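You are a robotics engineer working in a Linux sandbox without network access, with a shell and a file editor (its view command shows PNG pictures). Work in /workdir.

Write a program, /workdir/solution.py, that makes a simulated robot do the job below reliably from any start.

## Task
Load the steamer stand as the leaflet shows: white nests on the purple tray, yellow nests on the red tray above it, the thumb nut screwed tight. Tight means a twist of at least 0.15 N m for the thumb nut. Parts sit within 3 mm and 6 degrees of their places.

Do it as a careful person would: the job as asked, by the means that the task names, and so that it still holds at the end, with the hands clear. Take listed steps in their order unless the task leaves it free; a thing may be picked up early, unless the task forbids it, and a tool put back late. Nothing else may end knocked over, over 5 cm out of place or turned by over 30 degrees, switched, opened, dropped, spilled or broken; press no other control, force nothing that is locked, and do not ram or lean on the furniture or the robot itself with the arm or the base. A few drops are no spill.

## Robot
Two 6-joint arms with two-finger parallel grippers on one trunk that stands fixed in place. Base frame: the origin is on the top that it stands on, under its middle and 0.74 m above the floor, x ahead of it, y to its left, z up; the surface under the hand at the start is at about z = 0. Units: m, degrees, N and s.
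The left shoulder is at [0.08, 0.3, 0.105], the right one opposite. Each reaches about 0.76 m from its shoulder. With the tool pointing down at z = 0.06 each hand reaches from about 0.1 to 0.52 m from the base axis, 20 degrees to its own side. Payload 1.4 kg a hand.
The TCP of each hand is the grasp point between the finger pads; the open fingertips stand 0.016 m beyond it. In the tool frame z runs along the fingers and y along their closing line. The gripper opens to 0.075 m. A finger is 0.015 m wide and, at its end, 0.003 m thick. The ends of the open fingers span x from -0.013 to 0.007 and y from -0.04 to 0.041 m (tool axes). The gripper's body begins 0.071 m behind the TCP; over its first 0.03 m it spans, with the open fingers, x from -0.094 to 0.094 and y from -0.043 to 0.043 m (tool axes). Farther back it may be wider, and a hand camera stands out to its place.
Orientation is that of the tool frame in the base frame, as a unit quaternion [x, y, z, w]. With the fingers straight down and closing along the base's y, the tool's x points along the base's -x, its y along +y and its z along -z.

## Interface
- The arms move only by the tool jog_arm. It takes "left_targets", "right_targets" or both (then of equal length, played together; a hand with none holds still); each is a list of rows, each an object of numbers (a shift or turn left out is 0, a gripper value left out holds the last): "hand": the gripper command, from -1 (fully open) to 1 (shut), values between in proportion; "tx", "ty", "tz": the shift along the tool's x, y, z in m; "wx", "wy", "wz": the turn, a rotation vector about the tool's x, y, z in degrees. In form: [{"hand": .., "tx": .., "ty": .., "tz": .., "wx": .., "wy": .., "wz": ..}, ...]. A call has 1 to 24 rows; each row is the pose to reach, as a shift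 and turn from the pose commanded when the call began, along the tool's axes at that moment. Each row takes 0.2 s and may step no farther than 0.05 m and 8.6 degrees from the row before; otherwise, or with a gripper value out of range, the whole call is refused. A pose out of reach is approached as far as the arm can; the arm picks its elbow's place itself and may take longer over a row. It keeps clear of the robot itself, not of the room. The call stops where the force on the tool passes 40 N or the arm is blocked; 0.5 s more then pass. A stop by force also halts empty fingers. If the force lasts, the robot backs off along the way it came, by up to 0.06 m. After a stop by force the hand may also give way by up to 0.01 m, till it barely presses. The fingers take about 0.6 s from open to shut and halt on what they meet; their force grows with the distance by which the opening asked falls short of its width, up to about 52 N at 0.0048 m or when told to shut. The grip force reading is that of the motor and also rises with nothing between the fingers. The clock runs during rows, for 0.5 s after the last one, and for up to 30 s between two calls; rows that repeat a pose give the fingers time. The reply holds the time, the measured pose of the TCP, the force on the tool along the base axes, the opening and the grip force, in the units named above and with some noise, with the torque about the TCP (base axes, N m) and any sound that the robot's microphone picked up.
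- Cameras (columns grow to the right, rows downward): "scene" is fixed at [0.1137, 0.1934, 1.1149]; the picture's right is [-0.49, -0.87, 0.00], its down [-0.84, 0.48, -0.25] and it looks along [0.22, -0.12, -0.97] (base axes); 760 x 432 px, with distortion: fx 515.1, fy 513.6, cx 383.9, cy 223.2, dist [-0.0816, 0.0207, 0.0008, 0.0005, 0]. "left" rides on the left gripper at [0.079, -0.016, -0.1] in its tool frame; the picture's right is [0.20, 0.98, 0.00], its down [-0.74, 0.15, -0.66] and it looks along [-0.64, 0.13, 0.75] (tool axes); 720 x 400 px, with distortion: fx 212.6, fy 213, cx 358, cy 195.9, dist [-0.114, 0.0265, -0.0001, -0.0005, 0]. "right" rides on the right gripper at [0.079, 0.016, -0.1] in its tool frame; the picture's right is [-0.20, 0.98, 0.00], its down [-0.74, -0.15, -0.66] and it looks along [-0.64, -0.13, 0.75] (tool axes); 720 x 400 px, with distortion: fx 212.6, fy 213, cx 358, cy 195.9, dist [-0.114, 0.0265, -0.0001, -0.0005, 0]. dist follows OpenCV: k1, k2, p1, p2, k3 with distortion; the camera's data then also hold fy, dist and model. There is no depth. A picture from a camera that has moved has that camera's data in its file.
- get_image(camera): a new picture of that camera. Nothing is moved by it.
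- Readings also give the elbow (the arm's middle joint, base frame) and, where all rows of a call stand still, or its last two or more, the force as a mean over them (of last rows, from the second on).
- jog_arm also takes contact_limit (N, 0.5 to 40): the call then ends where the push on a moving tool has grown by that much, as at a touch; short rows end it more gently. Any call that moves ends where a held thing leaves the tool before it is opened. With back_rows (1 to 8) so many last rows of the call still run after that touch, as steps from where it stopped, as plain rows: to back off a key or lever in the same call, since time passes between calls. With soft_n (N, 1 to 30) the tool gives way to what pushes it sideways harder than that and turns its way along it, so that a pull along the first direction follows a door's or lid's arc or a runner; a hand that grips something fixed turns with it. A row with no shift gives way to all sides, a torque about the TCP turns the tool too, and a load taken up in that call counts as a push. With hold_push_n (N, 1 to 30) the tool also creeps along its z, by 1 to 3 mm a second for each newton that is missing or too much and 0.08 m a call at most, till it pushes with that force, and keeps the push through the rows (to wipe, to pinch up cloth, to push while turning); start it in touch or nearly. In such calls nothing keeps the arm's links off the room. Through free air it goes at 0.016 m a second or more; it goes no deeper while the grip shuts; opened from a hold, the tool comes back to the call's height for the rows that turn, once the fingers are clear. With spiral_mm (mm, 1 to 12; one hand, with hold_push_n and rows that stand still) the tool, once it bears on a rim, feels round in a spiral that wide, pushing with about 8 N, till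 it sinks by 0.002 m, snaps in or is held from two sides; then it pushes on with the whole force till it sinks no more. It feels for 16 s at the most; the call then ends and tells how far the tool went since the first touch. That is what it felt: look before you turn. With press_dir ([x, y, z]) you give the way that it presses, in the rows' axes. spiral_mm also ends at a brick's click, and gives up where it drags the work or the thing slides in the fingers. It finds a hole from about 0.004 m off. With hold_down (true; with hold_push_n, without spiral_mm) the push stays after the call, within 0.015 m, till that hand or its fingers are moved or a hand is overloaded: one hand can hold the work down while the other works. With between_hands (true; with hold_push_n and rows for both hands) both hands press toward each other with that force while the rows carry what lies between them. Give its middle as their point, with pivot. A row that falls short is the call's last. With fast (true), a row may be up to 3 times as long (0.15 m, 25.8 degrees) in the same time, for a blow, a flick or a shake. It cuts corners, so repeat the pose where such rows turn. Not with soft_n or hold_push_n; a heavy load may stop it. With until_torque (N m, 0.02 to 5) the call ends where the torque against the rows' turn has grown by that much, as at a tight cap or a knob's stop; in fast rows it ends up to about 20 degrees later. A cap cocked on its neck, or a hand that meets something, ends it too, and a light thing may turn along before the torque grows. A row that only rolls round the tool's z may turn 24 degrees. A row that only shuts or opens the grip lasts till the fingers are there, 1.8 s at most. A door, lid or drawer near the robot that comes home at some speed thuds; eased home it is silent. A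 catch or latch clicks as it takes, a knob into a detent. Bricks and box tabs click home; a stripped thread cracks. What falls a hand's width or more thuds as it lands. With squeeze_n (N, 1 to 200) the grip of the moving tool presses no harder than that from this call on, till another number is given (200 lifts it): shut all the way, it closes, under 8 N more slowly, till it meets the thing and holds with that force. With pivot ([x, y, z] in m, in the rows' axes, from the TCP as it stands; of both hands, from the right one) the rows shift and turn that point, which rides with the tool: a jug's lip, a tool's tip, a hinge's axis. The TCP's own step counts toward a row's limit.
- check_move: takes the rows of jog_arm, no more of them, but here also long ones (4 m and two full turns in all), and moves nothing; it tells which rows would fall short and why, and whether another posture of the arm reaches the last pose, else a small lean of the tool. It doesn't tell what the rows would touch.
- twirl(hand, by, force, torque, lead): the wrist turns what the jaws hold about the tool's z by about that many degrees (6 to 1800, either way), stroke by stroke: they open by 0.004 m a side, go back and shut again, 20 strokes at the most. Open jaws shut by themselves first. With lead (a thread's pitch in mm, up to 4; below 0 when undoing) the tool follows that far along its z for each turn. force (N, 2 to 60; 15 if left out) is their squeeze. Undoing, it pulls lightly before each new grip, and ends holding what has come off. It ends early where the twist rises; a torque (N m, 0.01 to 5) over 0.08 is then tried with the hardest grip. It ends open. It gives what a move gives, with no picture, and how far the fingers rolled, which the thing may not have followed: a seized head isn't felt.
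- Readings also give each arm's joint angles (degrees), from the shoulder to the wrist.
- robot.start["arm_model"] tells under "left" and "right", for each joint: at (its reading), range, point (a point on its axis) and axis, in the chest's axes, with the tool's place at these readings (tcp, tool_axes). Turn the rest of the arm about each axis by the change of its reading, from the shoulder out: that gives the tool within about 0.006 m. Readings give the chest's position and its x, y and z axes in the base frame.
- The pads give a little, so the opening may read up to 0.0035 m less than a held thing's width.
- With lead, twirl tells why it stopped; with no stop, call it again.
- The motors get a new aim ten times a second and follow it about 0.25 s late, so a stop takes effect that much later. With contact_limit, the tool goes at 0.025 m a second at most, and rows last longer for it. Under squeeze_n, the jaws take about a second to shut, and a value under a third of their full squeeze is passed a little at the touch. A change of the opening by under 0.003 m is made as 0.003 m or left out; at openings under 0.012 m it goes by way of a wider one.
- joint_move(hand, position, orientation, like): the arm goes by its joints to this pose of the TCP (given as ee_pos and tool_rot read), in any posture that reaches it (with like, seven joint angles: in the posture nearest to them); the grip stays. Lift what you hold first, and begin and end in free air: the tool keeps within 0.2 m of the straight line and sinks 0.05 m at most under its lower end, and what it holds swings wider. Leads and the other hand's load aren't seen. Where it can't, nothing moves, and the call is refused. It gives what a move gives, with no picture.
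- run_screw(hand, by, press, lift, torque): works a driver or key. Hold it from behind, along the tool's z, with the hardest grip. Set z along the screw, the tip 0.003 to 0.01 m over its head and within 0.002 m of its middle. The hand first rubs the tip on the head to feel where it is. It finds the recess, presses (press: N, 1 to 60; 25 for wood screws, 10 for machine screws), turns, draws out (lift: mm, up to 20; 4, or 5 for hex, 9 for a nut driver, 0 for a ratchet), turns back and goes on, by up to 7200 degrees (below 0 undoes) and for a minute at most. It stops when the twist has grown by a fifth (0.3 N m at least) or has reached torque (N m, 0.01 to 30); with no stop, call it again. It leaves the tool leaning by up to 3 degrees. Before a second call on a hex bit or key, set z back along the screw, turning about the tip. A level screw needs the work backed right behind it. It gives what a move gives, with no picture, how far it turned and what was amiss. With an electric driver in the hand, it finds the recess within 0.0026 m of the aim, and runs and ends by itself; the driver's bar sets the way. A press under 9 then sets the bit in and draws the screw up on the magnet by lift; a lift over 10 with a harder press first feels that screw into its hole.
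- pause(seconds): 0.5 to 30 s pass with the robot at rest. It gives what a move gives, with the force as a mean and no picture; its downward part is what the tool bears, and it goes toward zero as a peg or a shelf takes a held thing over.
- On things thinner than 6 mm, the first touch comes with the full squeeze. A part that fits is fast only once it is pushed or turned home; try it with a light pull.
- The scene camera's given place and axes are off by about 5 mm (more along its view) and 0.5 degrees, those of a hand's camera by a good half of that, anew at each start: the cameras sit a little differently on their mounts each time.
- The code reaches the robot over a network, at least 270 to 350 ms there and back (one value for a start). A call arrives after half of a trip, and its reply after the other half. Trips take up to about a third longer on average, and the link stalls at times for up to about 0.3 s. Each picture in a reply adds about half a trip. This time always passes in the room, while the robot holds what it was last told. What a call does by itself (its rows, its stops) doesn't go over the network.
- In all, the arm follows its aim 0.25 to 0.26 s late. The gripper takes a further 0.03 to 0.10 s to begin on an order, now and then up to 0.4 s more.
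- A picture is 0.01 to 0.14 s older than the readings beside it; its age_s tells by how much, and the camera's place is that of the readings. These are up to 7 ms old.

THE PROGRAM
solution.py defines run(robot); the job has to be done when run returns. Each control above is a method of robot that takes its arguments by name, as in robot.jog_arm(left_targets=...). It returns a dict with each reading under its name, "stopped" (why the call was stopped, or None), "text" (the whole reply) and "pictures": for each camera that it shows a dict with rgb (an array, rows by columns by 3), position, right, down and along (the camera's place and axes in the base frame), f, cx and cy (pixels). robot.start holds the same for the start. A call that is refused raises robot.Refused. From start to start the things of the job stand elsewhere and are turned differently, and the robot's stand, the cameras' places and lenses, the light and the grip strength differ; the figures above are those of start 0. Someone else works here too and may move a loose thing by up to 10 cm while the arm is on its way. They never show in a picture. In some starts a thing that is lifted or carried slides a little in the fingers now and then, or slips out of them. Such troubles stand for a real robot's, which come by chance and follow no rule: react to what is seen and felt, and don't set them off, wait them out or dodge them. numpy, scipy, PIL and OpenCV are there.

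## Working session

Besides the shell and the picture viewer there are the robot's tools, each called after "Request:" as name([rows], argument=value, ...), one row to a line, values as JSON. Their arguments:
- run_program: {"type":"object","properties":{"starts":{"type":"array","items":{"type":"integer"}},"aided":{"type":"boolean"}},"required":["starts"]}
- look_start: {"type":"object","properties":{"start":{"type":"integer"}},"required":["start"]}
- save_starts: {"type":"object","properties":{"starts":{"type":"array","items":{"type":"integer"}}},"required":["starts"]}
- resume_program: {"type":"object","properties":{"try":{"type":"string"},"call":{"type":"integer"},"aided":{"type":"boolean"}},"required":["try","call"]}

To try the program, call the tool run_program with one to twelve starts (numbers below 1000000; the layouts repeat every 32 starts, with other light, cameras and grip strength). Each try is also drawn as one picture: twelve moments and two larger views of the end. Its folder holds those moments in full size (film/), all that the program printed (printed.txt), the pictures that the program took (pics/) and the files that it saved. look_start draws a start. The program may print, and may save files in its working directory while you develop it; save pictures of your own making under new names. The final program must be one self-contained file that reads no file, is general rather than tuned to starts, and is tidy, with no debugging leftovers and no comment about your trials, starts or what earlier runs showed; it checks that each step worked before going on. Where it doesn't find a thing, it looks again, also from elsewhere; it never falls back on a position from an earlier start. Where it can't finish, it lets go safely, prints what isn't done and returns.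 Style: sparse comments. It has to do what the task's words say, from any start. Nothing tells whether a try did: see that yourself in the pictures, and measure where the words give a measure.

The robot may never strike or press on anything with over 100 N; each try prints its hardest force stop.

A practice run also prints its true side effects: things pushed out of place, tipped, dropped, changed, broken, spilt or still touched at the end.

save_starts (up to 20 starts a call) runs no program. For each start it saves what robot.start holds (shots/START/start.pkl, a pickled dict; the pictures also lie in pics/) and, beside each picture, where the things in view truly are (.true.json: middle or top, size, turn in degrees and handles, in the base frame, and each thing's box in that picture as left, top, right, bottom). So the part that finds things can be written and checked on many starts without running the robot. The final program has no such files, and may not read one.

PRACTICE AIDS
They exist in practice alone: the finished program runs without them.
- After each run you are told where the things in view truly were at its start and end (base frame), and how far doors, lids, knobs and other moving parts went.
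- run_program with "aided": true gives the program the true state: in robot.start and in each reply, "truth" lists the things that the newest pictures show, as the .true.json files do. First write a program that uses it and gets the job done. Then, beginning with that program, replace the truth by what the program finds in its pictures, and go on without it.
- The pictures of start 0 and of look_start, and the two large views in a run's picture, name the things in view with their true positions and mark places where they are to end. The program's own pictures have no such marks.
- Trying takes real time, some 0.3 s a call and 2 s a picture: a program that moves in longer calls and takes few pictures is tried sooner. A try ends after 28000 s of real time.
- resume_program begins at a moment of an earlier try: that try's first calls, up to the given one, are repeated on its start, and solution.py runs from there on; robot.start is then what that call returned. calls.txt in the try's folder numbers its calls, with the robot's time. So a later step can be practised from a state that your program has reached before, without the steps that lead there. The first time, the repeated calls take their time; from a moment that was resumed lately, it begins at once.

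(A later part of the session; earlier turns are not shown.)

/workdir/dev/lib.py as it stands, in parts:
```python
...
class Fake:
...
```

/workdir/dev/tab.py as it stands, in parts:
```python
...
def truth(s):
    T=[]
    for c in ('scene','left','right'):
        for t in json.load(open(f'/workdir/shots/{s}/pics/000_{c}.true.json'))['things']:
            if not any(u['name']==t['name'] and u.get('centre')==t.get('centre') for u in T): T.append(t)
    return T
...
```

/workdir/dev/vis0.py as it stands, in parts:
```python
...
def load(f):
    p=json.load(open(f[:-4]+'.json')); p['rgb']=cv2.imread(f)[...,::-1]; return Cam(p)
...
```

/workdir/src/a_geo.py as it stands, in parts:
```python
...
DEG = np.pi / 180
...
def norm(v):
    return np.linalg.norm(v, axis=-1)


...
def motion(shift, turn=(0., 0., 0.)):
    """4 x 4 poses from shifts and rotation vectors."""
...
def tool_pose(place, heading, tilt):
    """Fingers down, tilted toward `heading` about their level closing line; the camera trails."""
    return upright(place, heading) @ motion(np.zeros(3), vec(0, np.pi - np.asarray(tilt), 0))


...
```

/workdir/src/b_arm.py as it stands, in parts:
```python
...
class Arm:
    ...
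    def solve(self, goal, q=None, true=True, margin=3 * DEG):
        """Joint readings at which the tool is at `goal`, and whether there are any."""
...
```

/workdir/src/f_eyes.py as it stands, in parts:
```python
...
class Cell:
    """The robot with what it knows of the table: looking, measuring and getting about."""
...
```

```bash
cd /workdir && cat src/e_room.py src/f_eyes.py dev/debug.py dev/build.py dev/x1.py dev/lib.py
```

```text
# ---------------------------------------------------------------- clearance and routes

RADII = {'purple': TRAY_R, 'red': TRAY_R, 'stand': DISC_R, 'white': NEST_R, 'yellow': NEST_R, 'nut': NUT_R}
SHAPES = {'stand': [(DISC_R, DISC_Z), (.0085, .128), (STUD_R, STUD_Z)], 'nut': [(NUT_R, NUT_H)],
          **dict.fromkeys(('purple', 'red'), [(TRAY_R, .012), (HUB_R, TRAY_H)]),
          **dict.fromkeys(('white', 'yellow'), [(NEST_R, NEST_H)])}
MAP_X, MAP_Y, MAP_STEP = np.arange(-.2, .95, .005), np.arange(-1, 1, .005), .005


class Part:
    def __init__(self, kind, pose):
        self.kind, self.pose, self.mark = kind, pose, None
        self.radius, self.is_tray = RADII[kind], kind in ('purple', 'red')
        self.level, self.placed, self.held = pose[2, 3], False, None

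    @property
    def place(self):
        return self.pose[:3, 3]

    def cylinders(self):
        x, y, z = self.place
        return [(x, y, radius, z, z + height) for radius, height in SHAPES[self.kind]]

    def spheres(self, held):
        """Spheres round the part when it has the pose `held` in the tool frame."""
        r = .007 if self.is_tray else .009
        count = int(self.radius * 500) + 4
        centres = (self.radius - r) * polar(np.arange(count) * 2 * np.pi / count) + r * UP
        if self.is_tray:
            centres = np.vstack([centres, centres[::3] * [.55, .55, 1]])
        return np.c_[apply(held, centres), np.full(len(centres), r)]


def gap_to(centres, radii, cylinder):
    x, y, radius, bottom, top = cylinder
    side = np.hypot(centres[..., 0] - x, centres[..., 1] - y) - radius
    over = np.maximum(centres[..., 2] - top, bottom - centres[..., 2])
    return np.hypot(side.clip(0), over.clip(0)) + np.maximum(side, over).clip(None, 0) - radii


def signed_distance(mask):
    inside, outside = (cv2.distanceTransform(m.astype(np.uint8), cv2.DIST_L2, 3).clip(0, 200) for m in (mask, ~mask))
    return (outside - inside) * MAP_STEP


def looked_up(field, points):
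    rows = np.clip((points[..., 0] - MAP_X[0]) / MAP_STEP + .5, 0, len(MAP_X) - 1).astype(int)
    columns = np.clip((points[..., 1] - MAP_Y[0]) / MAP_STEP + .5, 0, len(MAP_Y) - 1).astype(int)
    return field[rows, columns]


class Room:
    """What the arms must keep clear of."""

    def __init__(self, arms):
        self.arms, self.parts = arms, []
        self.mapped, self.odd, self.paper = np.zeros((3, len(MAP_X), len(MAP_Y)), bool)
        self.clutter = self.leaflets = np.ones(self.odd.shape, np.float32)

    def chart(self, view):
        """Note what is neither table nor part: leaflets are tall, the rest is of unknown height."""
        rgb, valid = view.plan(MAP_X, MAP_Y, 0)
        red, green, blue = np.moveaxis(blur(rgb, .8) + 2, -1, 0)
        odd = (np.abs(green / red - .85) > .1) | (np.abs(blue / red - .6) > .14) | (red < 50) | (red > 225)
        cells = vec(MAP_X[:, None], MAP_Y, 0)
        free = ~hidden(cells.reshape(-1, 3), view.pose[:3, 3], [
            (x, y, radius + .02, 0, top) for part in self.parts for x, y, radius, _, top in part.cylinders()]
        ).reshape(odd.shape)
        new = valid & free & ~self.mapped
        self.odd, self.mapped = np.where(new, odd, self.odd & (odd | ~valid | ~free)), self.mapped | new
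        self.paper = np.where(new, (blue > .74 * red) & (red > 110) & (cells[..., 0] > .3), self.paper) & self.odd
        small = cv2.morphologyEx(self.odd.astype(np.uint8), cv2.MORPH_OPEN, np.ones((3, 3), np.uint8))
        self.clutter = signed_distance(small > 0)
        count, labels = cv2.connectedComponents(cv2.morphologyEx(small, cv2.MORPH_OPEN, np.ones((9, 9), np.uint8)))
        sheets = [i for i in range(1, count) if self.paper[labels == i].sum() * MAP_STEP ** 2 > .015]
        self.leaflets = signed_distance(np.isin(labels, sheets) & (cells[..., 0] > .3))

    def obstacles(self, arm, without=()):
        found = [c for part in self.parts if part.held is None and part not in without for c in part.cylinders()]
        other = self.arms['left' if arm.name == 'right' else 'right']
        centres, radii = other.spheres(other.q)
        big = radii > .02
        found += [(x, y, r + .015, z - r - .015, z + r + .015) for (x, y, z), r in zip(centres[big], radii[big])]
        x, y, z = other.tool()[:3, 3]
        return found + [(x, y, .07, z - .04, z + .08), (0, 0, .05, 0, 2), (*other.base[:2], .06, 0, .16)]

    def clearance(self, arm, q, width=None, load=None, without=(), table=0.):
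        """Least gap (m) at each posture; the gap to the table counts as wider by `table`."""
        centres, radii = arm.spheres(q, width, load)
        height = centres[..., 2]
        gap = (height - radii + table).min(-1)
        low, high = centres.min(-2) - .1, centres.max(-2) + .1
        for cylinder in self.obstacles(arm, without):
            x, y, radius, bottom, top = cylinder
            near = (low < [x + radius, y + radius, top]).all(-1) & (high > [x - radius, y - radius, bottom]).all(-1)
            if near.any():
                gap[near] = np.minimum(gap[near], gap_to(centres[near], radii, cylinder).min(-1))
        hand, reach = centres[..., :-15, :], radii[:-15]
        gap = np.minimum(gap, gap_to(hand, reach, (*arm.base[:2], .058, 0, .15)).min(-1))
        upper = norm(hand[..., ::3, None, :] - centres[..., None, -7:, :]) - reach[::3, None] - .042
        camera = norm(centres[..., len(hand_spheres(0, 1)) - 1, None, :] - centres[..., -14:, :]) - .065
        gap = np.minimum(gap, np.minimum(upper.min((-1, -2)), camera.min(-1)))
        leaning = centres - .27 * height[..., None] * unit(centres * [1, 1, 0])
        gap = np.minimum(gap, (np.maximum(looked_up(self.leaflets, leaning), height - .28) - radii).min(-1))
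        beside = looked_up(self.clutter, centres)
        return np.minimum(gap, (np.maximum(beside, height - .11) - radii).min(-1).clip(.009))

    def route(self, arm, goal, width):
        """Closely spaced joint values from the arm's posture to `goal`, and the clearance along them."""
        part = arm.load
        load = None if part is None else part.spheres(part.held)
        ends = np.array([arm.q, goal])
        nodes = np.vstack([ends, self.waypoints(arm, ends)])

        def judge(Q):
            gap = self.clearance(arm, Q, width, load, table=-.02 if part is None else 0)
            T = arm.tool(Q)
            strain = 1 + ((.035 - gap).clip(0) / .009) ** 2
            if part is not None:
                strain += (lean_of(T @ part.held) / (8 * DEG)) ** 2 + 8 * T[:, 2, 3]
            return gap, strain

        gaps, strains = judge(nodes)
        least = min(.006, gaps[:2].min() - .002)
        keep = (gaps > max(least, .008)) | (np.arange(len(nodes)) < 2)
        nodes, strains = nodes[keep], strains[keep]
        span = (np.abs(nodes[:, None] - nodes) * [.4, .4, .3, .25, .2, .1]).max(-1)
        costs = span * np.minimum(strains[:, None], strains) + .03
        legs = {}
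        for _ in range(250):
            stops = cheapest(costs)
            fresh = [leg for leg in zip(stops, stops[1:]) if leg not in legs]
            if not fresh:
                break
            for a, b in fresh:
                Q = np.linspace(nodes[a], nodes[b], 3 + int(span[a, b] / .006))
                gap, strain = judge(Q)
                legs[a, b], legs[b, a] = (Q, gap), (Q[::-1], gap[::-1])
                costs[a, b] = costs[b, a] = span[a, b] * strain.mean() + .03 if gap.min() > least else np.inf
        else:
            stops = cheapest(np.where([[(a, b) in legs for b in range(len(nodes))] for a in range(len(nodes))], costs, np.inf))
        if not stops:
            raise Trouble(f'no clear way for the {arm.name} arm')
        path, gap = (np.concatenate([legs[leg][i][:-1] for leg in zip(stops, stops[1:])]) for i in (0, 1))
        gap[np.cumsum([0] + [len(legs[leg][1]) - 1 for leg in zip(stops, stops[1:-1])])] *= .4
        return np.vstack([path, goal]), np.r_[gap, 0]

    def waypoints(self, arm, ends):
        """Postures above, behind and between the two ends of a route."""
        T = arm.tool(ends)
        headings = np.arctan2(-T[:, 0, 1], T[:, 1, 1])
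        tilts = np.arctan2((T[:, :3, 2] * polar(headings)).sum(1), -T[:, 2, 2])
        out = T[:, :3, 3] * [1, 1, 0] - arm.base
        bearings = np.arctan2(out[:, 1], out[:, 0])
        rolls = wrap(headings - bearings)
        end, lift, back, more = grid([0, 1], [.03, .07, .13], [0, .07], [0, 15 * DEG])
        above = tool_pose(T[end, :3, 3] + lift[:, None] * UP - back[:, None] * unit(out[end]), headings[end], tilts[end] + more)
        share, reach, height, aside = np.random.default_rng(0).uniform([-.2, .16, .07, -.25], [1.2, .5, .27, .25], (150, 4)).T
        bearing, part = np.interp(share, [0, 1], bearings) + aside, share.clip(0, 1)
        tilt = np.interp(part, [0, 1], tilts)
        tilt = np.maximum(tilt, (height - .15) * 3 + (reach - .3).clip(0) * 1.8) if arm.load is None or not arm.load.is_tray else tilt
        between = tool_pose(arm.base + reach[:, None] * polar(bearing) + height[:, None] * UP,
                            bearing + np.interp(part, [0, 1], rolls) * (np.arange(150) % 3 > 0), tilt)
        q, reached = arm.solve(np.vstack([above, between]))
        return q[reached][:90]


def cheapest(costs):
    """The cheapest chain of nodes from the first to the second, or an empty list."""
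    total, before = costs[0].copy(), np.zeros(len(costs), int)
    total[0] = 0
    for _ in range(5):
        through = total[:, None] + costs
        better = through.min(0) < total
        before, total = np.where(better, through.argmin(0), before), np.minimum(through.min(0), total)
    stops = [1] if np.isfinite(total[1]) else []
    while stops and stops[0] != 0:
        stops.insert(0, int(before[stops[0]]))
    return stops


# ---------------------------------------------------------------- finding things

WANTED = {'stand': 1, 'purple': 1, 'red': 1, 'white': 4, 'yellow': 4, 'nut': 1}
TABLE_MIDDLE = np.array([.3, 0, 0])


class Cell:
    """The robot with what it knows of the table: looking, measuring and getting about."""

    def __init__(self, robot):
        self.robot = robot
        self.arms = {name: Arm(robot, name) for name in ('left', 'right')}
        self.survey = Survey(self.arms, camera_pose(robot.start['pictures']['scene']))
        self.room = Room(self.arms)
        self.parts = self.room.parts
        self.gains, self.false_alarms, self.dice = {}, [], np.random.default_rng(0)

    def all_of(self, kind, placed=None):
        return [part for part in self.parts if part.kind == kind and placed in (None, part.placed)]

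    def other(self, arm):
        return self.arms['left' if arm.name == 'right' else 'right']

    def look(self, name):
        picture = self.robot.get_image(camera=name)['pictures'][name]
        q = np.zeros(6)
        if name != 'scene':
            arm = self.arms[name]
            q = arm.q = arm.solve(camera_pose(picture) @ inverse(arm.mount), arm.q, False, -DEG)[0]
        view = View(name, picture, q, self.survey.eye(name, q))
        for arm in self.arms.values():
            centres, radii = arm.spheres(arm.q)
            view.cover(centres, radii + (.001 if arm.name == name else .012))
            view.cover(arm.base + vec(0, np.linspace(-.08, .08, 5), 0), [.05] * 5)
        if name not in self.gains:
            self.gains[name] = view.wood_gains().astype(np.float32)
        view.rgb *= self.gains[name]
        return view

    def covers(self, part):
        """Cylinders that may hide the edges of this part."""
        found = [(x, y, radius + .001, bottom, top + .001) for other in self.parts if other is not part
                 for x, y, radius, bottom, top in other.cylinders() if top > part.place[2] + FLOOR_Z + .003]
        if part.is_tray or part.kind == 'stand':
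            x, y, radius, bottom, top = part.cylinders()[1]
            found.append((x, y, radius + .002, bottom, top))
        return found

    def match(self, view, part, guess, spans):
        """A good fit of the part's outline, starting from `guess`, or None."""
        doubt = self.survey.doubt(view.name, view.q, guess)
        spread = np.r_[.015, .015, 2 * doubt[2] + .001, 2 * doubt[3:5] + .5 * DEG, .1 if part.is_tray else .001]
        before, part.pose = part.pose, guess
        fit = view.fit(part.kind, guess, spread, spans, self.covers(part))
        part.pose = before
        miss = twist(inverse(guess) @ view.pose @ fit.pose)
        sound = fit.good(.55, 60) if part.is_tray else fit.good(.55, 28)
        note('match', view.name, part.kind, fit.found, fit.sought, miss[:3] * 1000, miss[3:] / DEG, sound)  #D
        return fit if sound and (np.abs(miss) < 3 * spread).all() else None

    def measure(self, view, part, reach=.14):
        """Find the part in the view, near where it was. Gives how far off it was, or None."""
        fit = self.match(view, part, part.pose, (4, 3, 2, 2)) if part.placed else None
        if fit is None:
            rivals = [other.place for other in self.all_of(part.kind) if other is not part and other.held is None]
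            guesses = [pose for score, pose in spot(view, part.kind, part.place, reach, part.level) if score > .3
                       and all(norm(pose[:3, 3] - rival) > part.radius for rival in rivals)]
            for guess in sorted(guesses, key=lambda pose: norm(pose[:3, 3] - part.place))[:3]:
                turn = wrap(yaw_of(guess) - yaw_of(part.pose), np.pi / 2) if part.is_tray else 0
                guess = upright(guess[:3, 3], yaw_of(part.pose) + turn)
                fit = self.match(view, part, guess, (3, 2, 2) if view.name == 'scene' else (7, 5, 3, 2, 2))
                if fit:
                    break
        if fit is None:
            return None
        seen = view.pose @ fit.pose
        off = norm((seen - part.pose)[:2, 3])
        slack = .003 + 4 * self.survey.doubt(view.name, view.q, seen)[2]
        if part.mark is None or norm((seen - part.mark.pose)[:2, 3]) > slack:
            part.mark = Mark(seen, part.level)
        self.survey.add(view, part.mark, fit, .01 if view.name == 'scene' else .0003)
        for other in self.parts:
            if other.mark is not None and other.held is None:
                other.pose = other.mark.pose
        note('measured', view.name, part.kind, 'off %.1f' % (off * 1000), 'sightings', part.mark.sightings, against_truth(self, part))  #D
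        return off

    def scan(self, view):
        """Add the likeliest finds in this view for the parts that are still missing."""
        for kind, count in WANTED.items():
            if len(self.all_of(kind)) == count:
                continue
            for score, pose in spot(view, kind, TABLE_MIDDLE, .75):
                place, part = pose[:3, 3], Part(kind, pose)
                reach = min(norm(place - arm.base) for arm in self.arms.values())
                taken = any(norm((place - other.place)[:2]) < other.radius + part.radius - .012 for other in self.parts)
                doubted = any(kind == k and norm(place - p) < .03 for k, p in self.false_alarms)
                enough = score > {'stand': .6, 'purple': .25, 'red': .25}.get(kind, .45)
                if (enough and .09 < reach < .7 and place[0] > .03 and not taken and not doubted
                        and len(self.all_of(kind)) < count):
                    self.parts.append(part)
                    note('found', view.name, kind, '%.2f' % score, against_truth(self, part))  #D

    def travel(self, arm, goal, width=None):
        if arm.adrift:
            arm.find_aim()
        if norm(goal - arm.q) > .5 * DEG:
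            path, gap = self.room.route(arm, goal, arm.width if width is None else max(width, arm.width))
            note('travel', arm.name, len(path), 'gap %.1f' % (gap[1:-1].min() * 1000))  #D
            arm.follow(path, np.clip(.02 + 5 * gap, .04, .19), width)

    def parking(self, arm, bearing=95):
        bearing *= arm.side * DEG
        return arm.solve(tool_pose(arm.base + .24 * polar(bearing) + .27 * UP, bearing, 35 * DEG))[0]

    def park(self, arm):
        self.travel(arm, self.parking(arm), WIDE_OPEN)

    def rise(self):
        """Take both hands straight up from where they start, and out of the scene camera's way."""
        for arm in self.arms.values():
            arm.find_aim()
            place = arm.tool()[:3, 3]
            out = unit(place * [1, 1, 0] - arm.base)
            heading = np.arctan2(out[1], out[0])
            arm.glide(tool_pose(place * [1, 1, 0] + .02 * out + .25 * UP, heading, 28 * DEG), .12, WIDE_OPEN)
            arm.follow(np.linspace(arm.q, self.parking(arm), 60), .22)

    def viewpoints(self, arm, target, near=.17, far=.27, count=400):
        """Clear postures from which the hand camera has the target in free sight."""
        bearing = np.arctan2(*(target - arm.base)[1::-1])
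        turn, tilt, roll, down, aside, distance = self.dice.uniform(
            [-1, -.1, -.6, .15, -.3, near], [1, .8, .6, .5, .3, far], (count, 6)).T
        T = tool_pose(np.zeros(3), bearing + turn, tilt) @ upright(np.zeros(3), roll)
        sight = apply(arm.mount, unit(vec(aside, -down - .15, 1)) * distance[:, None])
        T[:, :3, 3] = target - (T[:, :3, :3] @ sight[..., None])[..., 0]
        q, reached = arm.solve(T, margin=6 * DEG)
        q = q[reached & (T[:, 2, 3] > .09)]
        if not len(q):
            return q
        q = q[self.room.clearance(arm, q, WIDE_OPEN) > .03]
        blockers = [c for c in self.room.obstacles(arm) if norm(target[:2] - c[:2]) > .01]
        return q[[not hidden(target[None] + .01 * UP, eye, blockers)[0] for eye in arm.eye(q)[:, :3, 3]]] if len(q) else q

    def calibrate(self, arm):
        """Look at the trays from the postures about which least is known."""
        trays, done = self.all_of('purple') + self.all_of('red'), 0
        for _ in range(12):
            best = None
            for tray in trays:
                q = self.viewpoints(arm, tray.place)
                if len(q):
                    doubt = self.survey.novelty(arm.name, q, tray.pose) / (1 + .4 * np.abs(q - arm.q).max(1))
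                    if best is None or doubt.max() > best[0]:
                        best = doubt.max(), q[doubt.argmax()]
            if best is None:
                break
            self.travel(arm, best[1], WIDE_OPEN)
            arm.rest()
            view = self.look(arm.name)
            seen = [self.measure(view, tray) for tray in trays if self.in_sight(view, tray, .36)]
            done += any(off is not None for off in seen)
            if done == 6:
                return
        raise Trouble(f'the {arm.name} camera did not see the trays')

    def in_sight(self, view, part, within):
        return norm(part.place - view.pose[:3, 3]) < within and view.shows(view.pixels(part.place), 40)


# ---- development only
import pickle, time, os, traceback
np.set_printoptions(suppress=True, linewidth=200, precision=2)
DEV = {'truth': {}, 'log': [], 'notes': [], 't': 0.}
TRUE_NAMES = {'white': 'white n', 'yellow': 'yellow n', 'nut': 'thumb', 'stand': 'steamer stand', 'purple': 'purple l', 'red': 'red l'}


def note(*words):
    DEV['notes'].append('%6.1f #%d ' % (DEV['t'], len(DEV['log'])) + ' '.join(str(w) for w in words))


def true_of(kind, place):
    L = [t for t in DEV['truth'].get('now', []) if t['name'].startswith(TRUE_NAMES[kind])]
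    return min(L, key=lambda t: norm(np.array(t['centre'])[:2] - place[:2])) if L else None


def against_truth(cell, part):
    t = true_of(part.kind, part.place)
    if t is None:
        return ''
    h = SHAPES[part.kind][-1][1] / 2
    return 'TRUE %s err %s yaw %.0f/%.0f tilt %s' % (t['centre'], (apply(part.pose, h * UP) - t['centre']) * 1000, t['yaw'], yaw_of(part.pose) / DEG, t.get('tilt'))


class Spy:
    def __init__(self, robot):
        self.inner, self.start, self.Refused = robot, robot.start, robot.Refused

    def __getattr__(self, name):
        if name.startswith('__') or name == 'inner':

        def call(**k):
            r = getattr(self.inner, name)(**k)
            DEV['t'] = r.get('t', DEV['t'])
            if r.get('truth'):
                DEV['truth']['now'] = r['truth']
            slim = dict(r)
            if r.get('pictures'):
                slim['pictures'] = {c: {**p, 'rgb': cv2.imencode('.png', p['rgb'])[1]} for c, p in r['pictures'].items()}
            DEV['log'].append((name, k, slim))
            extra = {a: b for a, b in r.items() if not a.startswith(('left_', 'right_', 'chest', 'left joints', 'right joints')) and a not in ('text', 'truth', 'pictures', 't', 'taken') and b}
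            if extra:
                note('  !', name, extra)
            return r
        return call


def checkpoint(cell, name):
    robots = cell.robot
    cell.robot = None
    for arm in cell.arms.values():
        arm.robot = None
    pickle.dump(dump_state(cell), open('state_%s.pkl' % name, 'wb'))
    cell.robot = robots
    for arm in cell.arms.values():
        arm.robot = robots
    note('CHECKPOINT', name, 'after call', len(DEV['log']))


class Keeper(pickle.Pickler):
    def reducer_override(self, obj):
        if isinstance(obj, type) and globals().get(obj.__name__) is obj and obj.__name__ in KEPT:
            return (eval, ('__import__("builtins").KEPT_CLASSES["%s"]' % obj.__name__,))
        return NotImplemented


KEPT = ('Arm', 'Cell', 'Job', 'Part', 'Mark', 'Survey', 'Room', 'View', 'Fit')


def dump_state(cell):
    import io
    f = io.BytesIO()
    Keeper(f).dump(cell)
    return f.getvalue()


def restore(path, robot):
    import builtins
    builtins.KEPT_CLASSES = {k: globals().get(k) for k in KEPT}
    cell = pickle.loads(pickle.load(open(path, 'rb')))
    cell.robot = robot
    for arm in cell.arms.values():
        arm.robot = robot
    return cell


def spied(body):
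    def run(robot):
        spy = Spy(robot)
        try:
            body(spy)
        except BaseException:
            note(traceback.format_exc())
            print(traceback.format_exc()[-600:])
        open('notes.txt', 'w').write('\n'.join(DEV['notes']) + '\n')
        pickle.dump((robot.start, DEV['log']), open('log.pkl', 'wb'))
    return run
import glob,sys,re
src=''.join(open(f).read() for f in sorted(glob.glob('/workdir/src/[a-y]_*.py')))
if sys.argv[1]=='final':
    src=''.join(l for l in src.splitlines(True) if not l.rstrip().endswith('#D'))
else:
    src+=open('/workdir/dev/debug.py').read()
    if sys.argv[1]!='dev': src+='\n\n'+open(sys.argv[1]).read()
    src+='\n\nrun = spied(run)\n'
open('/workdir/solution.py','w').write(src); compile(src,'solution.py','exec')
def run(robot):
    cell = Cell(robot)
    cell.rise()
    view = cell.look('scene')
    cell.scan(view); cell.room.chart(view)
    for tray in cell.all_of('purple') + cell.all_of('red'):
        cell.measure(view, tray)
    for arm in cell.arms.values():
        cell.calibrate(arm)
        for i in range(3):
            q = cell.viewpoints(arm, np.array([.4, .3 * arm.side, 0]))[0]
            cell.travel(arm, q); goal = arm.tool(q)
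            note('after travel', (arm.q - q) / DEG, (arm.tool() - goal)[:3, 3] * 1000)
            goal = raised(goal, -.02)
            arm.glide(goal); note('after glide', (arm.tool() - goal)[:3, 3] * 1000)
            for k in range(6):
                w = arm.settle(goal, within=(.0005, .001, 1.5 * DEG), hover=i == 1, tries=1)
                note('  settle', '%.1f' % w, (arm.tool() - goal)[:3, 3] * 1000, arm.drag.ravel() / DEG)
                if w < 1: break
        cell.park(arm)
    checkpoint(cell, 'end')
import glob,pickle,json,sys,time
for f in sorted(glob.glob('/workdir/src/[a-y]_*.py')): exec(compile(open(f).read(),f,'exec'))
exec(open('/workdir/dev/debug.py').read())
class Fake:
    def __init__(s,start): s.start=start
def overlay(view,curves,box=None,k=3,pad=12,flip=None):
    im=cv2.resize(view.rgb[...,::-1].clip(0,255).astype(np.uint8),None,fx=k,fy=k,interpolation=cv2.INTER_CUBIC)
    U=[view.pixels(P) for P in curves]
    for uv in U:
        for u in uv: cv2.circle(im,tuple(np.round((u+.5)*k-.5).astype(int).tolist()),1,(0,255,0),-1)
    if box is None: U=np.vstack(U); box=np.r_[U.min(0)-pad,U.max(0)+pad]
    b=(np.clip(box,0,2000)*k).astype(int); im=im[b[1]:b[3],b[0]:b[2]]
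    return cv2.rotate(im,cv2.ROTATE_180) if view.name!='scene' and im.size else im
def sheet(ims,out='/workdir/dev/m1.png',cols=4,size=(400,300)):
    M=np.zeros((-(-len(ims)//cols)*size[1],cols*size[0],3),np.uint8)
    for n,im in enumerate(ims):
        if not im.size: continue
        s=min(size[0]/im.shape[1],size[1]/im.shape[0]); im=cv2.resize(im,(max(1,int(im.shape[1]*s)),max(1,int(im.shape[0]*s))),interpolation=cv2.INTER_AREA if s<1 else cv2.INTER_CUBIC)
        M[n//cols*size[1]:,n%cols*size[0]:][:im.shape[0],:im.shape[1]]=im
    cv2.imwrite(out,M)
def edgepts(view,edges,T): return apply(T,edges(apply(inverse(T),view.pose[:3,3]))[0])
def loadviews(f='/workdir/dev/views.pkl'):
    for s,d,t,w in pickle.load(open(f,'rb')):
        v=View.__new__(View); v.__dict__=d; yield s,v,t,w
```

```bash
cd /workdir && ls runs start0/pics dev && cat dev/tab.py && python - <<'E'
import json
print(json.dumps(json.load(open('/workdir/shots/0/pics/000_scene.true.json')) if __import__('os').path.exists('/workdir/shots/0/pics/000_scene.true.json') else __import__('os').listdir('/workdir/shots/0/pics'))[:3500])
E
```

```text
dev:
base.py
build.py
debug.py
kin.py
lib.py
m1.png
m2.png
m3.png
m4.png
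mont.py
t1.py
t10.py
t11.py
t12.py
t13.py
t14.py
t2.pkl
t2.py
t3.py
t4.pkl
t4.py
t5.py
t6.py
t7.py
t8.pkl
t8.py
t9.py
tab.py
trayfit0.py
u1.py
u2.py
u3.py
u4.py
u5.py
u6.py
u7.py
u8.py
views.pkl
vis0.py
x1.py

runs:
002_start1
004_start20
005_start20
006_start3
007_start3
008_start15
008_start27
008_start3
008_start30
009_start25
010_start14
010_start3

start0/pics:
000_left.json
000_left.png
000_right.json
000_right.png
000_scene.json
000_scene.png
import json,pickle,numpy as np
def truth(s):
    T=[]
    for c in ('scene','left','right'):
        for t in json.load(open(f'/workdir/shots/{s}/pics/000_{c}.true.json'))['things']:
            if not any(u['name']==t['name'] and u.get('centre')==t.get('centre') for u in T): T.append(t)
    return T
if __name__=='__main__':
  names={}
  for s in range(32):
    T=truth(s); d=pickle.load(open(f'shots/{s}/start.pkl','rb'))
    def g(n): return [(t['centre'][0],t['centre'][1],t['yaw']) for t in T if t['name'].startswith(n)]
    f=lambda L,y=False:' '.join('(%.2f,%.2f%s)'%(a,b,',%d'%c if y else '') for a,b,c in L)
    print(s,'st',f(g('steamer stand'),1),'P',f(g('purple l'),1),'R',f(g('red l'),1),'nut',f(g('thumb')),'leaf',f(g('steamer leaf'),1))
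    print('    W',f(g('white n')),'Y',f(g('yellow n')), 'ee',np.round(d['left_ee_pos'],2),np.round(d['right_ee_pos'],2), 'cam',np.round(d['pictures']['scene']['position'],2),d['pictures']['scene']['f'],d['pictures']['scene']['rgb'].shape[:2], d['pictures']['left']['f'])
    for t in T: names.setdefault(t['name'],set()).add((tuple(t.get('size',())),tuple(t.get('foot_top_z',()))))
  for k,v in names.items(): print(k,v)
{"time_s": 0.0, "things": [{"name": "steamer stand", "centre": [0.321, 0.129, 0.074], "size": [0.16, 0.16, 0.148], "yaw": -85.0, "tilt": 0, "foot_top_z": [0.0, 0.148], "box": [325, 218, 399, 291]}, {"name": "purple lined steaming tray", "centre": [0.339, 0.401, 0.025], "size": [0.196, 0.196, 0.05], "yaw": -82.0, "tilt": 0, "foot_top_z": [0.0, 0.05], "box": [201, 268, 290, 357]}, {"name": "white noodle nest", "centre": [0.138, 0.166, 0.009], "size": [0.056, 0.056, 0.018], "yaw": -73.0, "tilt": 0, "foot_top_z": [0.0, 0.018], "box": [375, 324, 402, 352]}, {"name": "white noodle nest", "centre": [0.494, 0.116, 0.009], "size": [0.056, 0.056, 0.018], "yaw": -37.0, "tilt": 0, "foot_top_z": [0.0, 0.018], "box": [317, 175, 342, 201]}, {"name": "white noodle nest", "centre": [0.524, 0.337, 0.009], "size": [0.056, 0.056, 0.018], "yaw": 63.0, "tilt": 0, "foot_top_z": [0.0, 0.018]}, {"name": "white noodle nest", "centre": [0.613, 0.425, 0.009], "size": [0.056, 0.056, 0.018], "yaw": 100.0, "tilt": 0, "foot_top_z": [0.0, 0.018], "box": [172, 197, 198, 222]}, {"name": "red lined steaming tray", "centre": [0.266, -0.128, 0.025], "size": [0.196, 0.196, 0.05], "yaw": 50.0, "tilt": 0, "foot_top_z": [0.0, 0.05], "box": [429, 179, 518, 265]}, {"name": "yellow noodle nest", "centre": [0.46, -0.027, 0.009], "size": [0.056, 0.056, 0.018], "yaw": -132.0, "tilt": 0, "foot_top_z": [0.0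, 0.018], "box": [379, 158, 404, 183]}, {"name": "yellow noodle nest", "centre": [0.506, -0.279, 0.009], "size": [0.056, 0.056, 0.018], "yaw": -162.0, "tilt": 0, "foot_top_z": [0.0, 0.018], "box": [461, 94, 486, 118]}, {"name": "yellow noodle nest", "centre": [0.472, -0.192, 0.009], "size": [0.056, 0.056, 0.018], "yaw": -67.0, "tilt": 0, "foot_top_z": [0.0, 0.018], "box": [437, 122, 462, 147]}, {"name": "yellow noodle nest", "centre": [0.609, -0.218, 0.009], "size": [0.056, 0.056, 0.018], "yaw": -69.0, "tilt": 0, "foot_top_z": [0.0, 0.018], "box": [417, 72, 441, 96]}, {"name": "thumb nut", "centre": [0.183, 0.264, 0.012], "size": [0.034, 0.034, 0.024], "yaw": -162.0, "tilt": 0, "foot_top_z": [0.0, 0.024], "box": [330, 334, 347, 351]}, {"name": "plunger cap", "centre": [0.375, 0.56, 0.011], "size": [0.026, 0.026, 0.021], "yaw": 90.0, "tilt": 0, "foot_top_z": [0.0, 0.021], "box": [167, 326, 182, 338]}, {"name": "steamer leaflet", "centre": [0.678, 0.122, 0.133], "size": [0.42, 0.193, 0.265], "yaw": -89.0, "tilt": 0, "foot_top_z": [0.0, 0.265], "box": [154, -2, 387, 192]}, {"name": "stiff dough ball", "centre": [0.265, 0.595, 0.023], "size": [0.028, 0.028, 0.028], "yaw": 90.0, "tilt": 0, "foot_top_z": [0.009, 0.037], "box": [172, 380, 186, 394]}, {"name": "plunger peg", "centre": [0.375, 0.635, 0.053], "size": [0.036, 0.036, 0.105], "yaw": 90.0, "tilt": 0, "foot_top_z": [0.0, 0.105], "box": [119, 340, 153, 358]}]}
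```

View /workdir/start0/pics/000_scene.png

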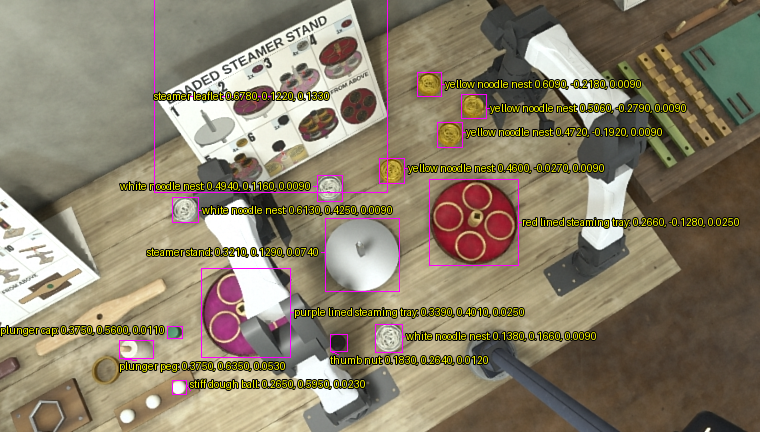

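```bash
cd /workdir && python - <<'E'
import sys; sys.path.insert(0,'dev')
from tab import truth
import numpy as np
B=np.array([[.06,.3],[.06,-.3]])
for s in range(32):
    T=truth(s)
    def g(n): return [np.array(t['centre'][:2]) for t in T if t['name'].startswith(n)]
    f=lambda L:' '.join('%.2f/%.2f'%tuple(np.linalg.norm(B-p,axis=1)) for p in L)
    st=g('steamer stand')
    print(s,'st',st[0].round(2) if st else None,f(st),'|P',f(g('purple l')),'|R',f(g('red l')),'|N',f(g('thumb')),'|W',f(g('white n')),'|Y',f(g('yellow n')))
E
cat runs/010_start14/notes.txt | head -60
```

```text
0 st [0.32 0.13] 0.31/0.50 |P 0.30/0.75 |R 0.47/0.27 |N 0.13/0.58 |W 0.16/0.47 0.47/0.60 0.47/0.79 0.57/0.91 |Y 0.52/0.48 0.73/0.45 0.64/0.43 0.75/0.56
1 st [0.32 0.02] 0.38/0.41 |P 0.19/0.60 |R 0.62/0.19 |N 0.29/0.32 |W 0.38/0.75 0.43/0.59 0.37/0.66 0.48/0.79 |Y 0.58/0.41 0.78/0.54 0.70/0.42 0.84/0.51
2 st [ 0.18 -0.02] 0.34/0.31 |P 0.28/0.60 |R 0.67/0.18 |N 0.51/0.19 |W 0.55/0.51 0.40/0.44 0.58/0.80 0.49/0.57 |Y 0.64/0.41 0.54/0.39 0.75/0.43 0.88/0.42
3 st [0.34 0.07] 0.37/0.47 |P 0.19/0.64 |R 0.48/0.24 |N 0.29/0.38 |W 0.46/0.59 0.41/0.66 0.41/0.77 0.53/0.87 |Y 0.53/0.55 0.59/0.45 0.74/0.56 0.63/0.37
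4 st [0.36 0.08] 0.37/0.49 |P 0.37/0.74 |R 0.40/0.21 |N 0.38/0.36 |W 0.53/0.48 0.56/0.64 0.50/0.70 0.61/0.76 |Y 0.25/0.56 0.71/0.31 0.55/0.29 0.61/0.19
5 st [ 0.34 -0.25] 0.62/0.28 |P 0.36/0.33 |R 0.83/0.25 |N 0.58/0.11 |W 0.66/0.44 0.48/0.44 0.55/0.53 0.44/0.55 |Y 0.76/0.44 0.83/0.39 0.99/0.56 0.99/0.51
6 st [ 0.35 -0.21] 0.59/0.30 |P 0.29/0.37 |R 0.81/0.26 |N 0.65/0.18 |W 0.67/0.43 0.55/0.46 0.41/0.48 0.53/0.66 |Y 0.80/0.37 0.60/0.11 0.95/0.46 1.02/0.63
7 st [0.34 0.14] 0.33/0.52 |P 0.21/0.70 |R 0.42/0.25 |N 0.24/0.38 |W 0.43/0.74 0.42/0.81 0.47/0.92 0.54/0.91 |Y 0.50/0.64 0.48/0.43 0.55/0.39 0.74/0.60
8 st [ 0.32 -0.14] 0.51/0.30 |P 0.25/0.45 |R 0.77/0.25 |N 0.60/0.19 |W 0.51/0.50 0.36/0.60 0.47/0.59 0.45/0.69 |Y 0.79/0.41 0.65/0.44 0.91/0.57 1.00/0.58
9 st [ 0.34 -0.19] 0.56/0.31 |P 0.30/0.38 |R 0.80/0.25 |N 0.68/0.28 |W 0.65/0.45 0.59/0.49 0.46/0.52 0.63/0.67 |Y 0.73/0.46 0.80/0.44 0.89/0.42 1.04/0.58
10 st [ 0.34 -0.21] 0.58/0.29 |P 0.33/0.42 |R 0.89/0.31 |N 0.61/0.10 |W 0.66/0.47 0.60/0.49 0.52/0.55 0.57/0.65 |Y 0.72/0.43 0.77/0.40 0.87/0.41 1.02/0.55
11 st [0.3  0.06] 0.34/0.44 |P 0.22/0.66 |R 0.56/0.22 |N 0.53/0.57 |W 0.43/0.56 0.43/0.66 0.47/0.78 0.58/0.95 |Y 0.27/0.34 0.56/0.49 0.65/0.40 0.78/0.36
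12 st [0.33 0.16] 0.30/0.53 |P 0.24/0.74 |R 0.42/0.28 |N 0.21/0.45 |W 0.61/0.97 0.42/0.66 0.44/0.85 0.47/0.93 |Y 0.13/0.53 0.60/0.43 0.51/0.51 0.70/0.54
13 st [ 0.35 -0.22] 0.59/0.30 |P 0.30/0.38 |R 0.84/0.28 |N 0.67/0.17 |W 0.66/0.46 0.53/0.45 0.51/0.14 0.55/0.59 |Y 0.70/0.43 0.74/0.34 0.84/0.38 1.08/0.60
14 st [ 0.36 -0.23] 0.61/0.31 |P 0.31/0.37 |R 0.82/0.26 |N 0.61/0.17 |W 0.65/0.45 0.58/0.49 0.41/0.53 0.57/0.68 |Y 0.73/0.45 1.05/0.64 0.83/0.42 0.95/0.46
15 st [0.35 0.07] 0.37/0.47 |P 0.18/0.65 |R 0.51/0.23 |N 0.33/0.29 |W 0.25/0.39 0.36/0.69 0.47/0.72 0.48/0.81 |Y 0.50/0.56 0.57/0.52 0.65/0.43 0.79/0.57
16 st [ 0.32 -0.12] 0.49/0.32 |P 0.23/0.47 |R 0.85/0.32 |N 0.46/0.17 |W 0.56/0.49 0.51/0.73 0.43/0.51 0.36/0.62 |Y 0.69/0.35 0.64/0.20 0.76/0.44 0.91/0.52
17 st [0.27 0.21] 0.23/0.56 |P 0.20/0.78 |R 0.37/0.30 |N 0.18/0.42 |W 0.38/0.87 0.40/0.79 0.27/0.73 0.49/0.94 |Y 0.41/0.70 0.43/0.62 0.64/0.54 0.53/0.43
18 st [0.36 0.15] 0.34/0.54 |P 0.26/0.73 |R 0.45/0.25 |N 0.22/0.47 |W 0.45/0.67 0.42/0.73 0.45/0.85 0.58/1.01 |Y 0.51/0.56 0.61/0.37 0.55/0.43 0.75/0.63
19 st [0.32 0.06] 0.36/0.45 |P 0.21/0.62 |R 0.62/0.25 |N 0.41/0.28 |W 0.43/0.65 0.58/0.88 0.44/0.75 0.45/0.84 |Y 0.46/0.57 0.55/0.51 0.61/0.47 0.77/0.55
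20 st [0.33 0.06] 0.36/0.45 |P 0.20/0.70 |R 0.57/0.22 |N 0.26/0.37 |W 0.49/0.61 0.36/0.62 0.42/0.75 0.59/0.92 |Y 0.51/0.54 0.58/0.51 0.66/0.42 0.83/0.59
21 st [ 0.21 -0.2 ] 0.52/0.18 |P 0.27/0.39 |R 0.81/0.23 |N 0.68/0.26 |W 0.55/0.35 0.52/0.47 0.44/0.50 0.39/0.60 |Y 0.63/0.43 0.79/0.37 0.66/0.36
22 st [0.3  0.14] 0.29/0.50 |P 0.27/0.77 |R 0.50/0.32 |N 0.22/0.42 |W 0.39/0.66 0.44/0.75 0.46/0.84 0.61/0.98 |Y 0.41/0.59 0.46/0.53 0.56/0.49 0.71/0.59
23 st [ 0.3  -0.19] 0.54/0.26 |P 0.36/0.38 |R 0.84/0.27 |N 0.63/0.11 |W 0.63/0.39 0.56/0.45 0.49/0.51 0.55/0.63 |Y 0.80/0.37 0.72/0.38 0.71/0.30 1.02/0.53
24 st [ 0.23 -0.02] 0.37/0.33 |P 0.25/0.58 |R 0.69/0.24 |N 0.54/0.28 |W 0.43/0.46 0.43/0.75 0.47/0.64 0.52/0.78 |Y 0.58/0.35 0.64/0.48 0.79/0.53 0.88/0.50
25 st [0.34 0.17] 0.31/0.55 |P 0.26/0.76 |R 0.49/0.27 |N 0.27/0.37 |W 0.46/0.64 0.18/0.45 0.41/0.79 0.45/0.91 |Y 0.44/0.74 0.52/0.55 0.61/0.53 0.72/0.53
26 st [0.33 0.06] 0.36/0.45 |P 0.18/0.70 |R 0.53/0.21 |N 0.27/0.34 |W 0.52/0.88 0.45/0.68 0.28/0.59 0.40/0.78 |Y 0.45/0.58 0.59/0.48 0.68/0.44 0.74/0.31
27 st [0.27 0.  ] 0.36/0.37 |P 0.20/0.57 |R 0.70/0.21 |N 0.47/0.24 |W 0.46/0.46 0.43/0.55 0.38/0.63 0.50/0.75 |Y 0.56/0.32 0.62/0.41 0.73/0.43 0.88/0.56
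28 st [ 0.34 -0.25] 0.61/0.28 |P 0.36/0.45 |R 0.85/0.29 |N 0.61/0.12 |W 0.64/0.43 0.57/0.50 0.57/0.62 0.53/0.67 |Y 0.78/0.45 0.97/0.48 0.86/0.41 0.97/0.56
29 st [0.35 0.07] 0.37/0.47 |P 0.26/0.64 |R 0.55/0.29 |N 0.31/0.30 |W 0.48/0.57 0.27/0.39 0.46/0.66 0.47/0.79 |Y 0.54/0.50 0.60/0.47 0.69/0.46 0.79/0.36
30 st [0.33 0.11] 0.33/0.49 |P 0.26/0.71 |R 0.55/0.22 |N 0.27/0.37 |W 0.49/0.61 0.42/0.65 0.42/0.76 0.54/0.89 |Y 0.49/0.52 0.58/0.51 0.63/0.47 0.71/0.42
31 st [0.28 0.18] 0.25/0.53 |P 0.23/0.78 |R 0.48/0.32 |N 0.19/0.64 |W 0.34/0.73 0.38/0.85 0.43/0.76 0.62/0.96 |Y 0.40/0.57 0.51/0.56 0.68/0.56 0.78/0.58
  17.4 #7 found scene stand 1.00 TRUE [0.365, -0.232, 0.074] err [-5.  4.  0.] yaw -91/0 tilt 0
  17.4 #7 found scene purple 0.65 TRUE [0.21, 0.034, 0.025] err [-2.  4.  0.] yaw 133/42 tilt 0
  17.4 #7 found scene red 0.60 TRUE [0.228, -0.504, 0.025] err [-2.  2.  0.] yaw 19/18 tilt 0
  17.4 #7 found scene white 0.94 TRUE [0.495, -0.18, 0.009] err [-5.  4.  0.] yaw 90/0 tilt 0
  17.4 #7 found scene white 0.92 TRUE [0.596, 0.119, 0.009] err [-4.  3.  0.] yaw -166/0 tilt 0
  17.4 #7 found scene white 0.92 TRUE [0.416, 0.088, 0.009] err [-6.  2.  0.] yaw 35/0 tilt 0
  17.4 #7 found scene white 0.89 TRUE [0.496, -0.081, 0.009] err [-4.  3.  0.] yaw 131/0 tilt 0
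  17.4 #7 found scene yellow 1.00 TRUE [0.507, -0.279, 0.009] err [-5.  3.  0.] yaw -20/0 tilt 0
  17.4 #7 found scene yellow 1.00 TRUE [0.467, -0.418, 0.009] err [-5.  4.  0.] yaw 92/0 tilt 0
  17.4 #7 found scene yellow 1.00 TRUE [0.629, -0.586, 0.009] err [-5.  4.  0.] yaw -131/0 tilt 0
  17.4 #7 found scene yellow 0.99 TRUE [0.432, -0.575, 0.009] err [-4.  5.  0.] yaw 91/0 tilt 0
  17.4 #7 found scene nut 0.89 TRUE [0.225, -0.287, 0.012] err [-4.  2.  0.] yaw -121/0 tilt 0
  17.4 #7 match scene purple 289 314 [-1.97 -0.05  1.44] [ 0.72 -0.24  1.33] True
  17.4 #7 measured scene purple off 2.0 sightings 1 TRUE [0.21, 0.034, 0.025] err [ 0.2  -4.29 -0.  ] yaw 133/43 tilt 0
  17.4 #7 match scene red 211 228 [-1.66  0.24  3.74] [-0.24  0.32  1.37] True
  17.4 #7 measured scene red off 6.7 sightings 1 TRUE [0.228, -0.504, 0.025] err [ 2.67 -1.87  0.  ] yaw 19/19 tilt 0
  17.4 #7 travel left 147 gap 18.0
  30.0 #11 match left purple 226 286 [-0.94 -0.12 -1.46] [ 1.96  0.01 -1.11] True
  30.0 #11 measured left purple off 7.4 sightings 2 TRUE [0.21, 0.034, 0.025] err [ 5.76 -0.26  0.  ] yaw 133/43 tilt 0
  30.0 #11 travel left 64 gap 16.5
  40.1 #15 match left purple 216 274 [0.55 0.56 4.74] [ 0.71 -0.03  1.  ] True
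  40.1 #15 measured left purple off 7.9 sightings 3 TRUE [0.21, 0.034, 0.025] err [ 8.46 -2.01  0.  ] yaw 133/43 tilt 0
  40.1 #15 travel left 52 gap 37.5
  46.7 #18 match left purple 233 271 [-0.41  1.79  0.7 ] [ 0.08  0.17 -1.43] True
  46.7 #18 measured left purple off 2.6 sightings 4 TRUE [0.21, 0.034, 0.025] err [ 7.59 -2.49  0.  ] yaw 133/43 tilt 0
  46.7 #18 travel left 43 gap 36.2
  52.8 #21 match left purple 219 244 [ 0.37  0.43 -0.07] [-0.03  0.35  1.15] True
  52.8 #21 measured left purple off 0.6 sightings 5 TRUE [0.21, 0.034, 0.025] err [ 6.91 -2.53  0.01] yaw 133/43 tilt 0
  52.8 #21 travel left 13 gap 39.2
  57.1 #24 match left purple 250 273 [-0.56  0.51  0.15] [0.08 0.22 1.18] True
  57.1 #24 measured left purple off 0.8 sightings 6 TRUE [0.21, 0.034, 0.025] err [ 7.29 -2.41  0.  ] yaw 133/43 tilt 0
  57.1 #24 travel left 77 gap 16.5
  62.8 #27 match left purple 243 278 [ 0.54  0.41 -0.9 ] [ 0.05 -0.31  1.4 ] True
  62.8 #27 measured left purple off 0.7 sightings 7 TRUE [0.21, 0.034, 0.025] err [ 7.03 -2.38 -0.  ] yaw 133/43 tilt 0
  62.8 #27 travel left 99 gap 17.2
  68.0 #28 after travel [-0.11  0.37  0.49 -0.21  0.12  0.46] [-1.17  0.75 -4.38]
  69.8 #29 after glide [ 0.82 -0.52 -1.23]
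  71.5 #30   settle 2.1 [ 0.8  -0.65 -1.14] [0.47 0.88 0.73 0.67 0.66 0.26 0.4  1.09 0.91 0.86 0.69 0.43]
  73.2 #31   settle 1.1 [-0.4   0.34 -1.11] [0.47 0.88 0.73 0.66 0.63 0.42 0.4  1.09 0.91 0.86 0.69 0.43]
  74.8 #32   settle 1.2 [-0.49  0.34 -1.11] [0.47 0.88 0.73 0.66 0.63 0.57 0.4  1.09 0.91 0.86 0.69 0.43]
  76.5 #33   settle 1.2 [-0.07 -0.04 -1.18] [0.47 0.88 0.73 0.66 0.63 0.48 0.4  1.09 0.91 0.86 0.69 0.43]
  78.2 #34   settle 1.2 [ 0.13 -0.25 -1.18] [0.47 0.88 0.73 0.66 0.63 0.48 0.4  1.09 0.91 0.86 0.69 0.52]
  79.8 #35   settle 1.1 [ 0.11  0.14 -1.11] [0.47 0.88 0.73 0.66 0.63 0.48 0.4  1.09 0.91 0.86 0.69 0.48]
  79.8 #35 travel left 42 gap 17.6
  85.2 #36 after travel [ 0.21 -0.02 -0.32  0.23  0.27  0.  ] [ 0.41 -0.27  1.35]
  87.1 #37 after glide [-0.41 -0.23 -2.51]
  88.8 #38   settle 0.6 [ 0.08  0.29 -2.4 ] [0.47 0.75 0.74 0.52 0.63 0.48 0.52 1.07 0.91 0.72 0.82 0.29]
  88.8 #38 travel left 10 gap 25.2
  91.7 #39 after travel [ 0.13 -0.24  0.29 -0.34  0.06  0.53] [-0.24 -0.65 -0.18]
  93.6 #40 after glide [-1.08 -0.67  0.48]
  95.2 #41   settle 1.6 [0.77 0.12 0.79] [0.39 0.89 0.68 0.72 0.59 0.39 0.56 0.93 1.08 0.64 0.82 0.62]
  96.9 #42   settle 0.8 [ 0.39 -0.09  0.66] [0.39 0.89 0.68 0.72 0.59 0.61 0.56 0.93 1.08 0.64 0.82 0.62]
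  96.9 #42 travel left 88 gap 17.6
 106.7 #44 travel right 37 gap 44.9
 111.2 #47 match right red 286 293 [-0.53  0.29  2.71] [-1.41  0.58 -0.16] True
 111.2 #47 measured right red off 13.2 sightings 2 TRUE [0.228, -0.504, 0.025] err [ 4.12 -2.41  0.  ] yaw 19/19 tilt 0
 111.2 #47 travel right 45 gap 45.4
 116.4 #50 match right red 248 288 [1.66 2.64 1.82] [-0.21 -0.82  1.61] True
 116.4 #50 measured right red off 4.1 sightings 3 TRUE [0.228, -0.504, 0.025] err [ 0.89 -2.43  0.  ] yaw 19/19 tilt 0
 116.4 #50 travel right 104 gap 17.9
```

```bash
cd /workdir && cat > dev/v1.py <<'E'
exec(open('/workdir/dev/lib.py').read())
st=pickle.load(open('/workdir/shots/0/start.pkl','rb'))
cell=Cell(Fake(st)); arm=cell.arms['left']
PAD=np.array([0,0,.008])
H=np.arange(-130,131,5)*DEG
for z in (.168,.148):
  print('z',z)
  for r in (.18,.25,.3,.34,.38,.42,.46):
    row=[]
    for tilt in (0,5,10,15,20,25,30,35):
        T=tool_pose(arm.base+[r,0,z],H,tilt*DEG)@motion(-PAD)
        q,ok=arm.solve(T,margin=2*DEG)
        s=''
        idx=np.flatnonzero(np.diff(np.r_[0,ok,0]))
        row.append('%d:'%tilt+','.join('%d..%d'%(round(H[a]/DEG),round(H[b-1]/DEG)) for a,b in idx.reshape(-1,2)))
    print(r,' | '.join(row))
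print(arm.points, arm.axes, arm.low/DEG, arm.high/DEG)
E
python dev/v1.py
```

```text
z 0.168
0.18 0: | 5:-45..45 | 10:-60..60 | 15:-65..65 | 20:-65..65 | 25:-65..65 | 30:-60..60 | 35:-60..60
0.25 0: | 5:-75..75 | 10:-75..75 | 15:-80..80 | 20:-75..75 | 25:-75..75 | 30:-75..75 | 35:-75..75
0.3 0: | 5:-60..60 | 10:-75..75 | 15:-75..75 | 20:-75..75 | 25:-75..75 | 30:-75..75 | 35:-75..75
0.34 0: | 5: | 10:-60..60 | 15:-70..70 | 20:-75..75 | 25:-75..75 | 30:-75..75 | 35:-75..75
0.38 0: | 5: | 10:-25..25 | 15:-55..55 | 20:-65..65 | 25:-70..70 | 30:-70..70 | 35:-70..70
0.42 0: | 5: | 10: | 15:-30..30 | 20:-50..50 | 25:-60..60 | 30:-65..65 | 35:-70..70
0.46 0: | 5: | 10: | 15: | 20:-25..25 | 25:-45..45 | 30:-55..55 | 35:-60..60
z 0.148
0.18 0:-95..95 | 5:-90..90 | 10:-85..85 | 15:-80..80 | 20:-80..80 | 25:-75..75 | 30:-70..70 | 35:-70..70
0.25 0:-125..125 | 5:-120..120 | 10:-105..105 | 15:-95..95 | 20:-90..90 | 25:-85..85 | 30:-85..85 | 35:-80..80
0.3 0:-120..120 | 5:-120..120 | 10:-100..100 | 15:-95..95 | 20:-90..90 | 25:-85..85 | 30:-85..85 | 35:-80..80
0.34 0:-120..-70,70..120 | 5:-105..105 | 10:-90..90 | 15:-85..85 | 20:-85..85 | 25:-85..85 | 30:-80..80 | 35:-80..80
0.38 0: | 5: | 10:-70..70 | 15:-75..75 | 20:-75..75 | 25:-80..80 | 30:-80..80 | 35:-80..80
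0.42 0: | 5: | 10: | 15:-55..55 | 20:-65..65 | 25:-70..70 | 30:-70..70 | 35:-75..75
0.46 0: | 5: | 10: | 15: | 20:-45..45 | 25:-55..55 | 30:-65..65 | 35:-65..65
[[0.06 0.3  0.06]
 [0.08 0.3  0.1 ]
 [0.19 0.3  0.34]
 [0.44 0.3  0.35]
 [0.48 0.3  0.28]
 [0.44 0.3  0.24]] [[ 0.    0.   -1.  ]
 [ 0.01  1.    0.  ]
 [ 0.01  1.    0.  ]
 [ 0.01  1.    0.  ]
 [ 1.   -0.01 -0.01]
 [ 0.01  0.01  1.  ]] [-148.  -88.    2.  -88.    2. -118.] [173. 118. 175.  88. 178. 118.]
```

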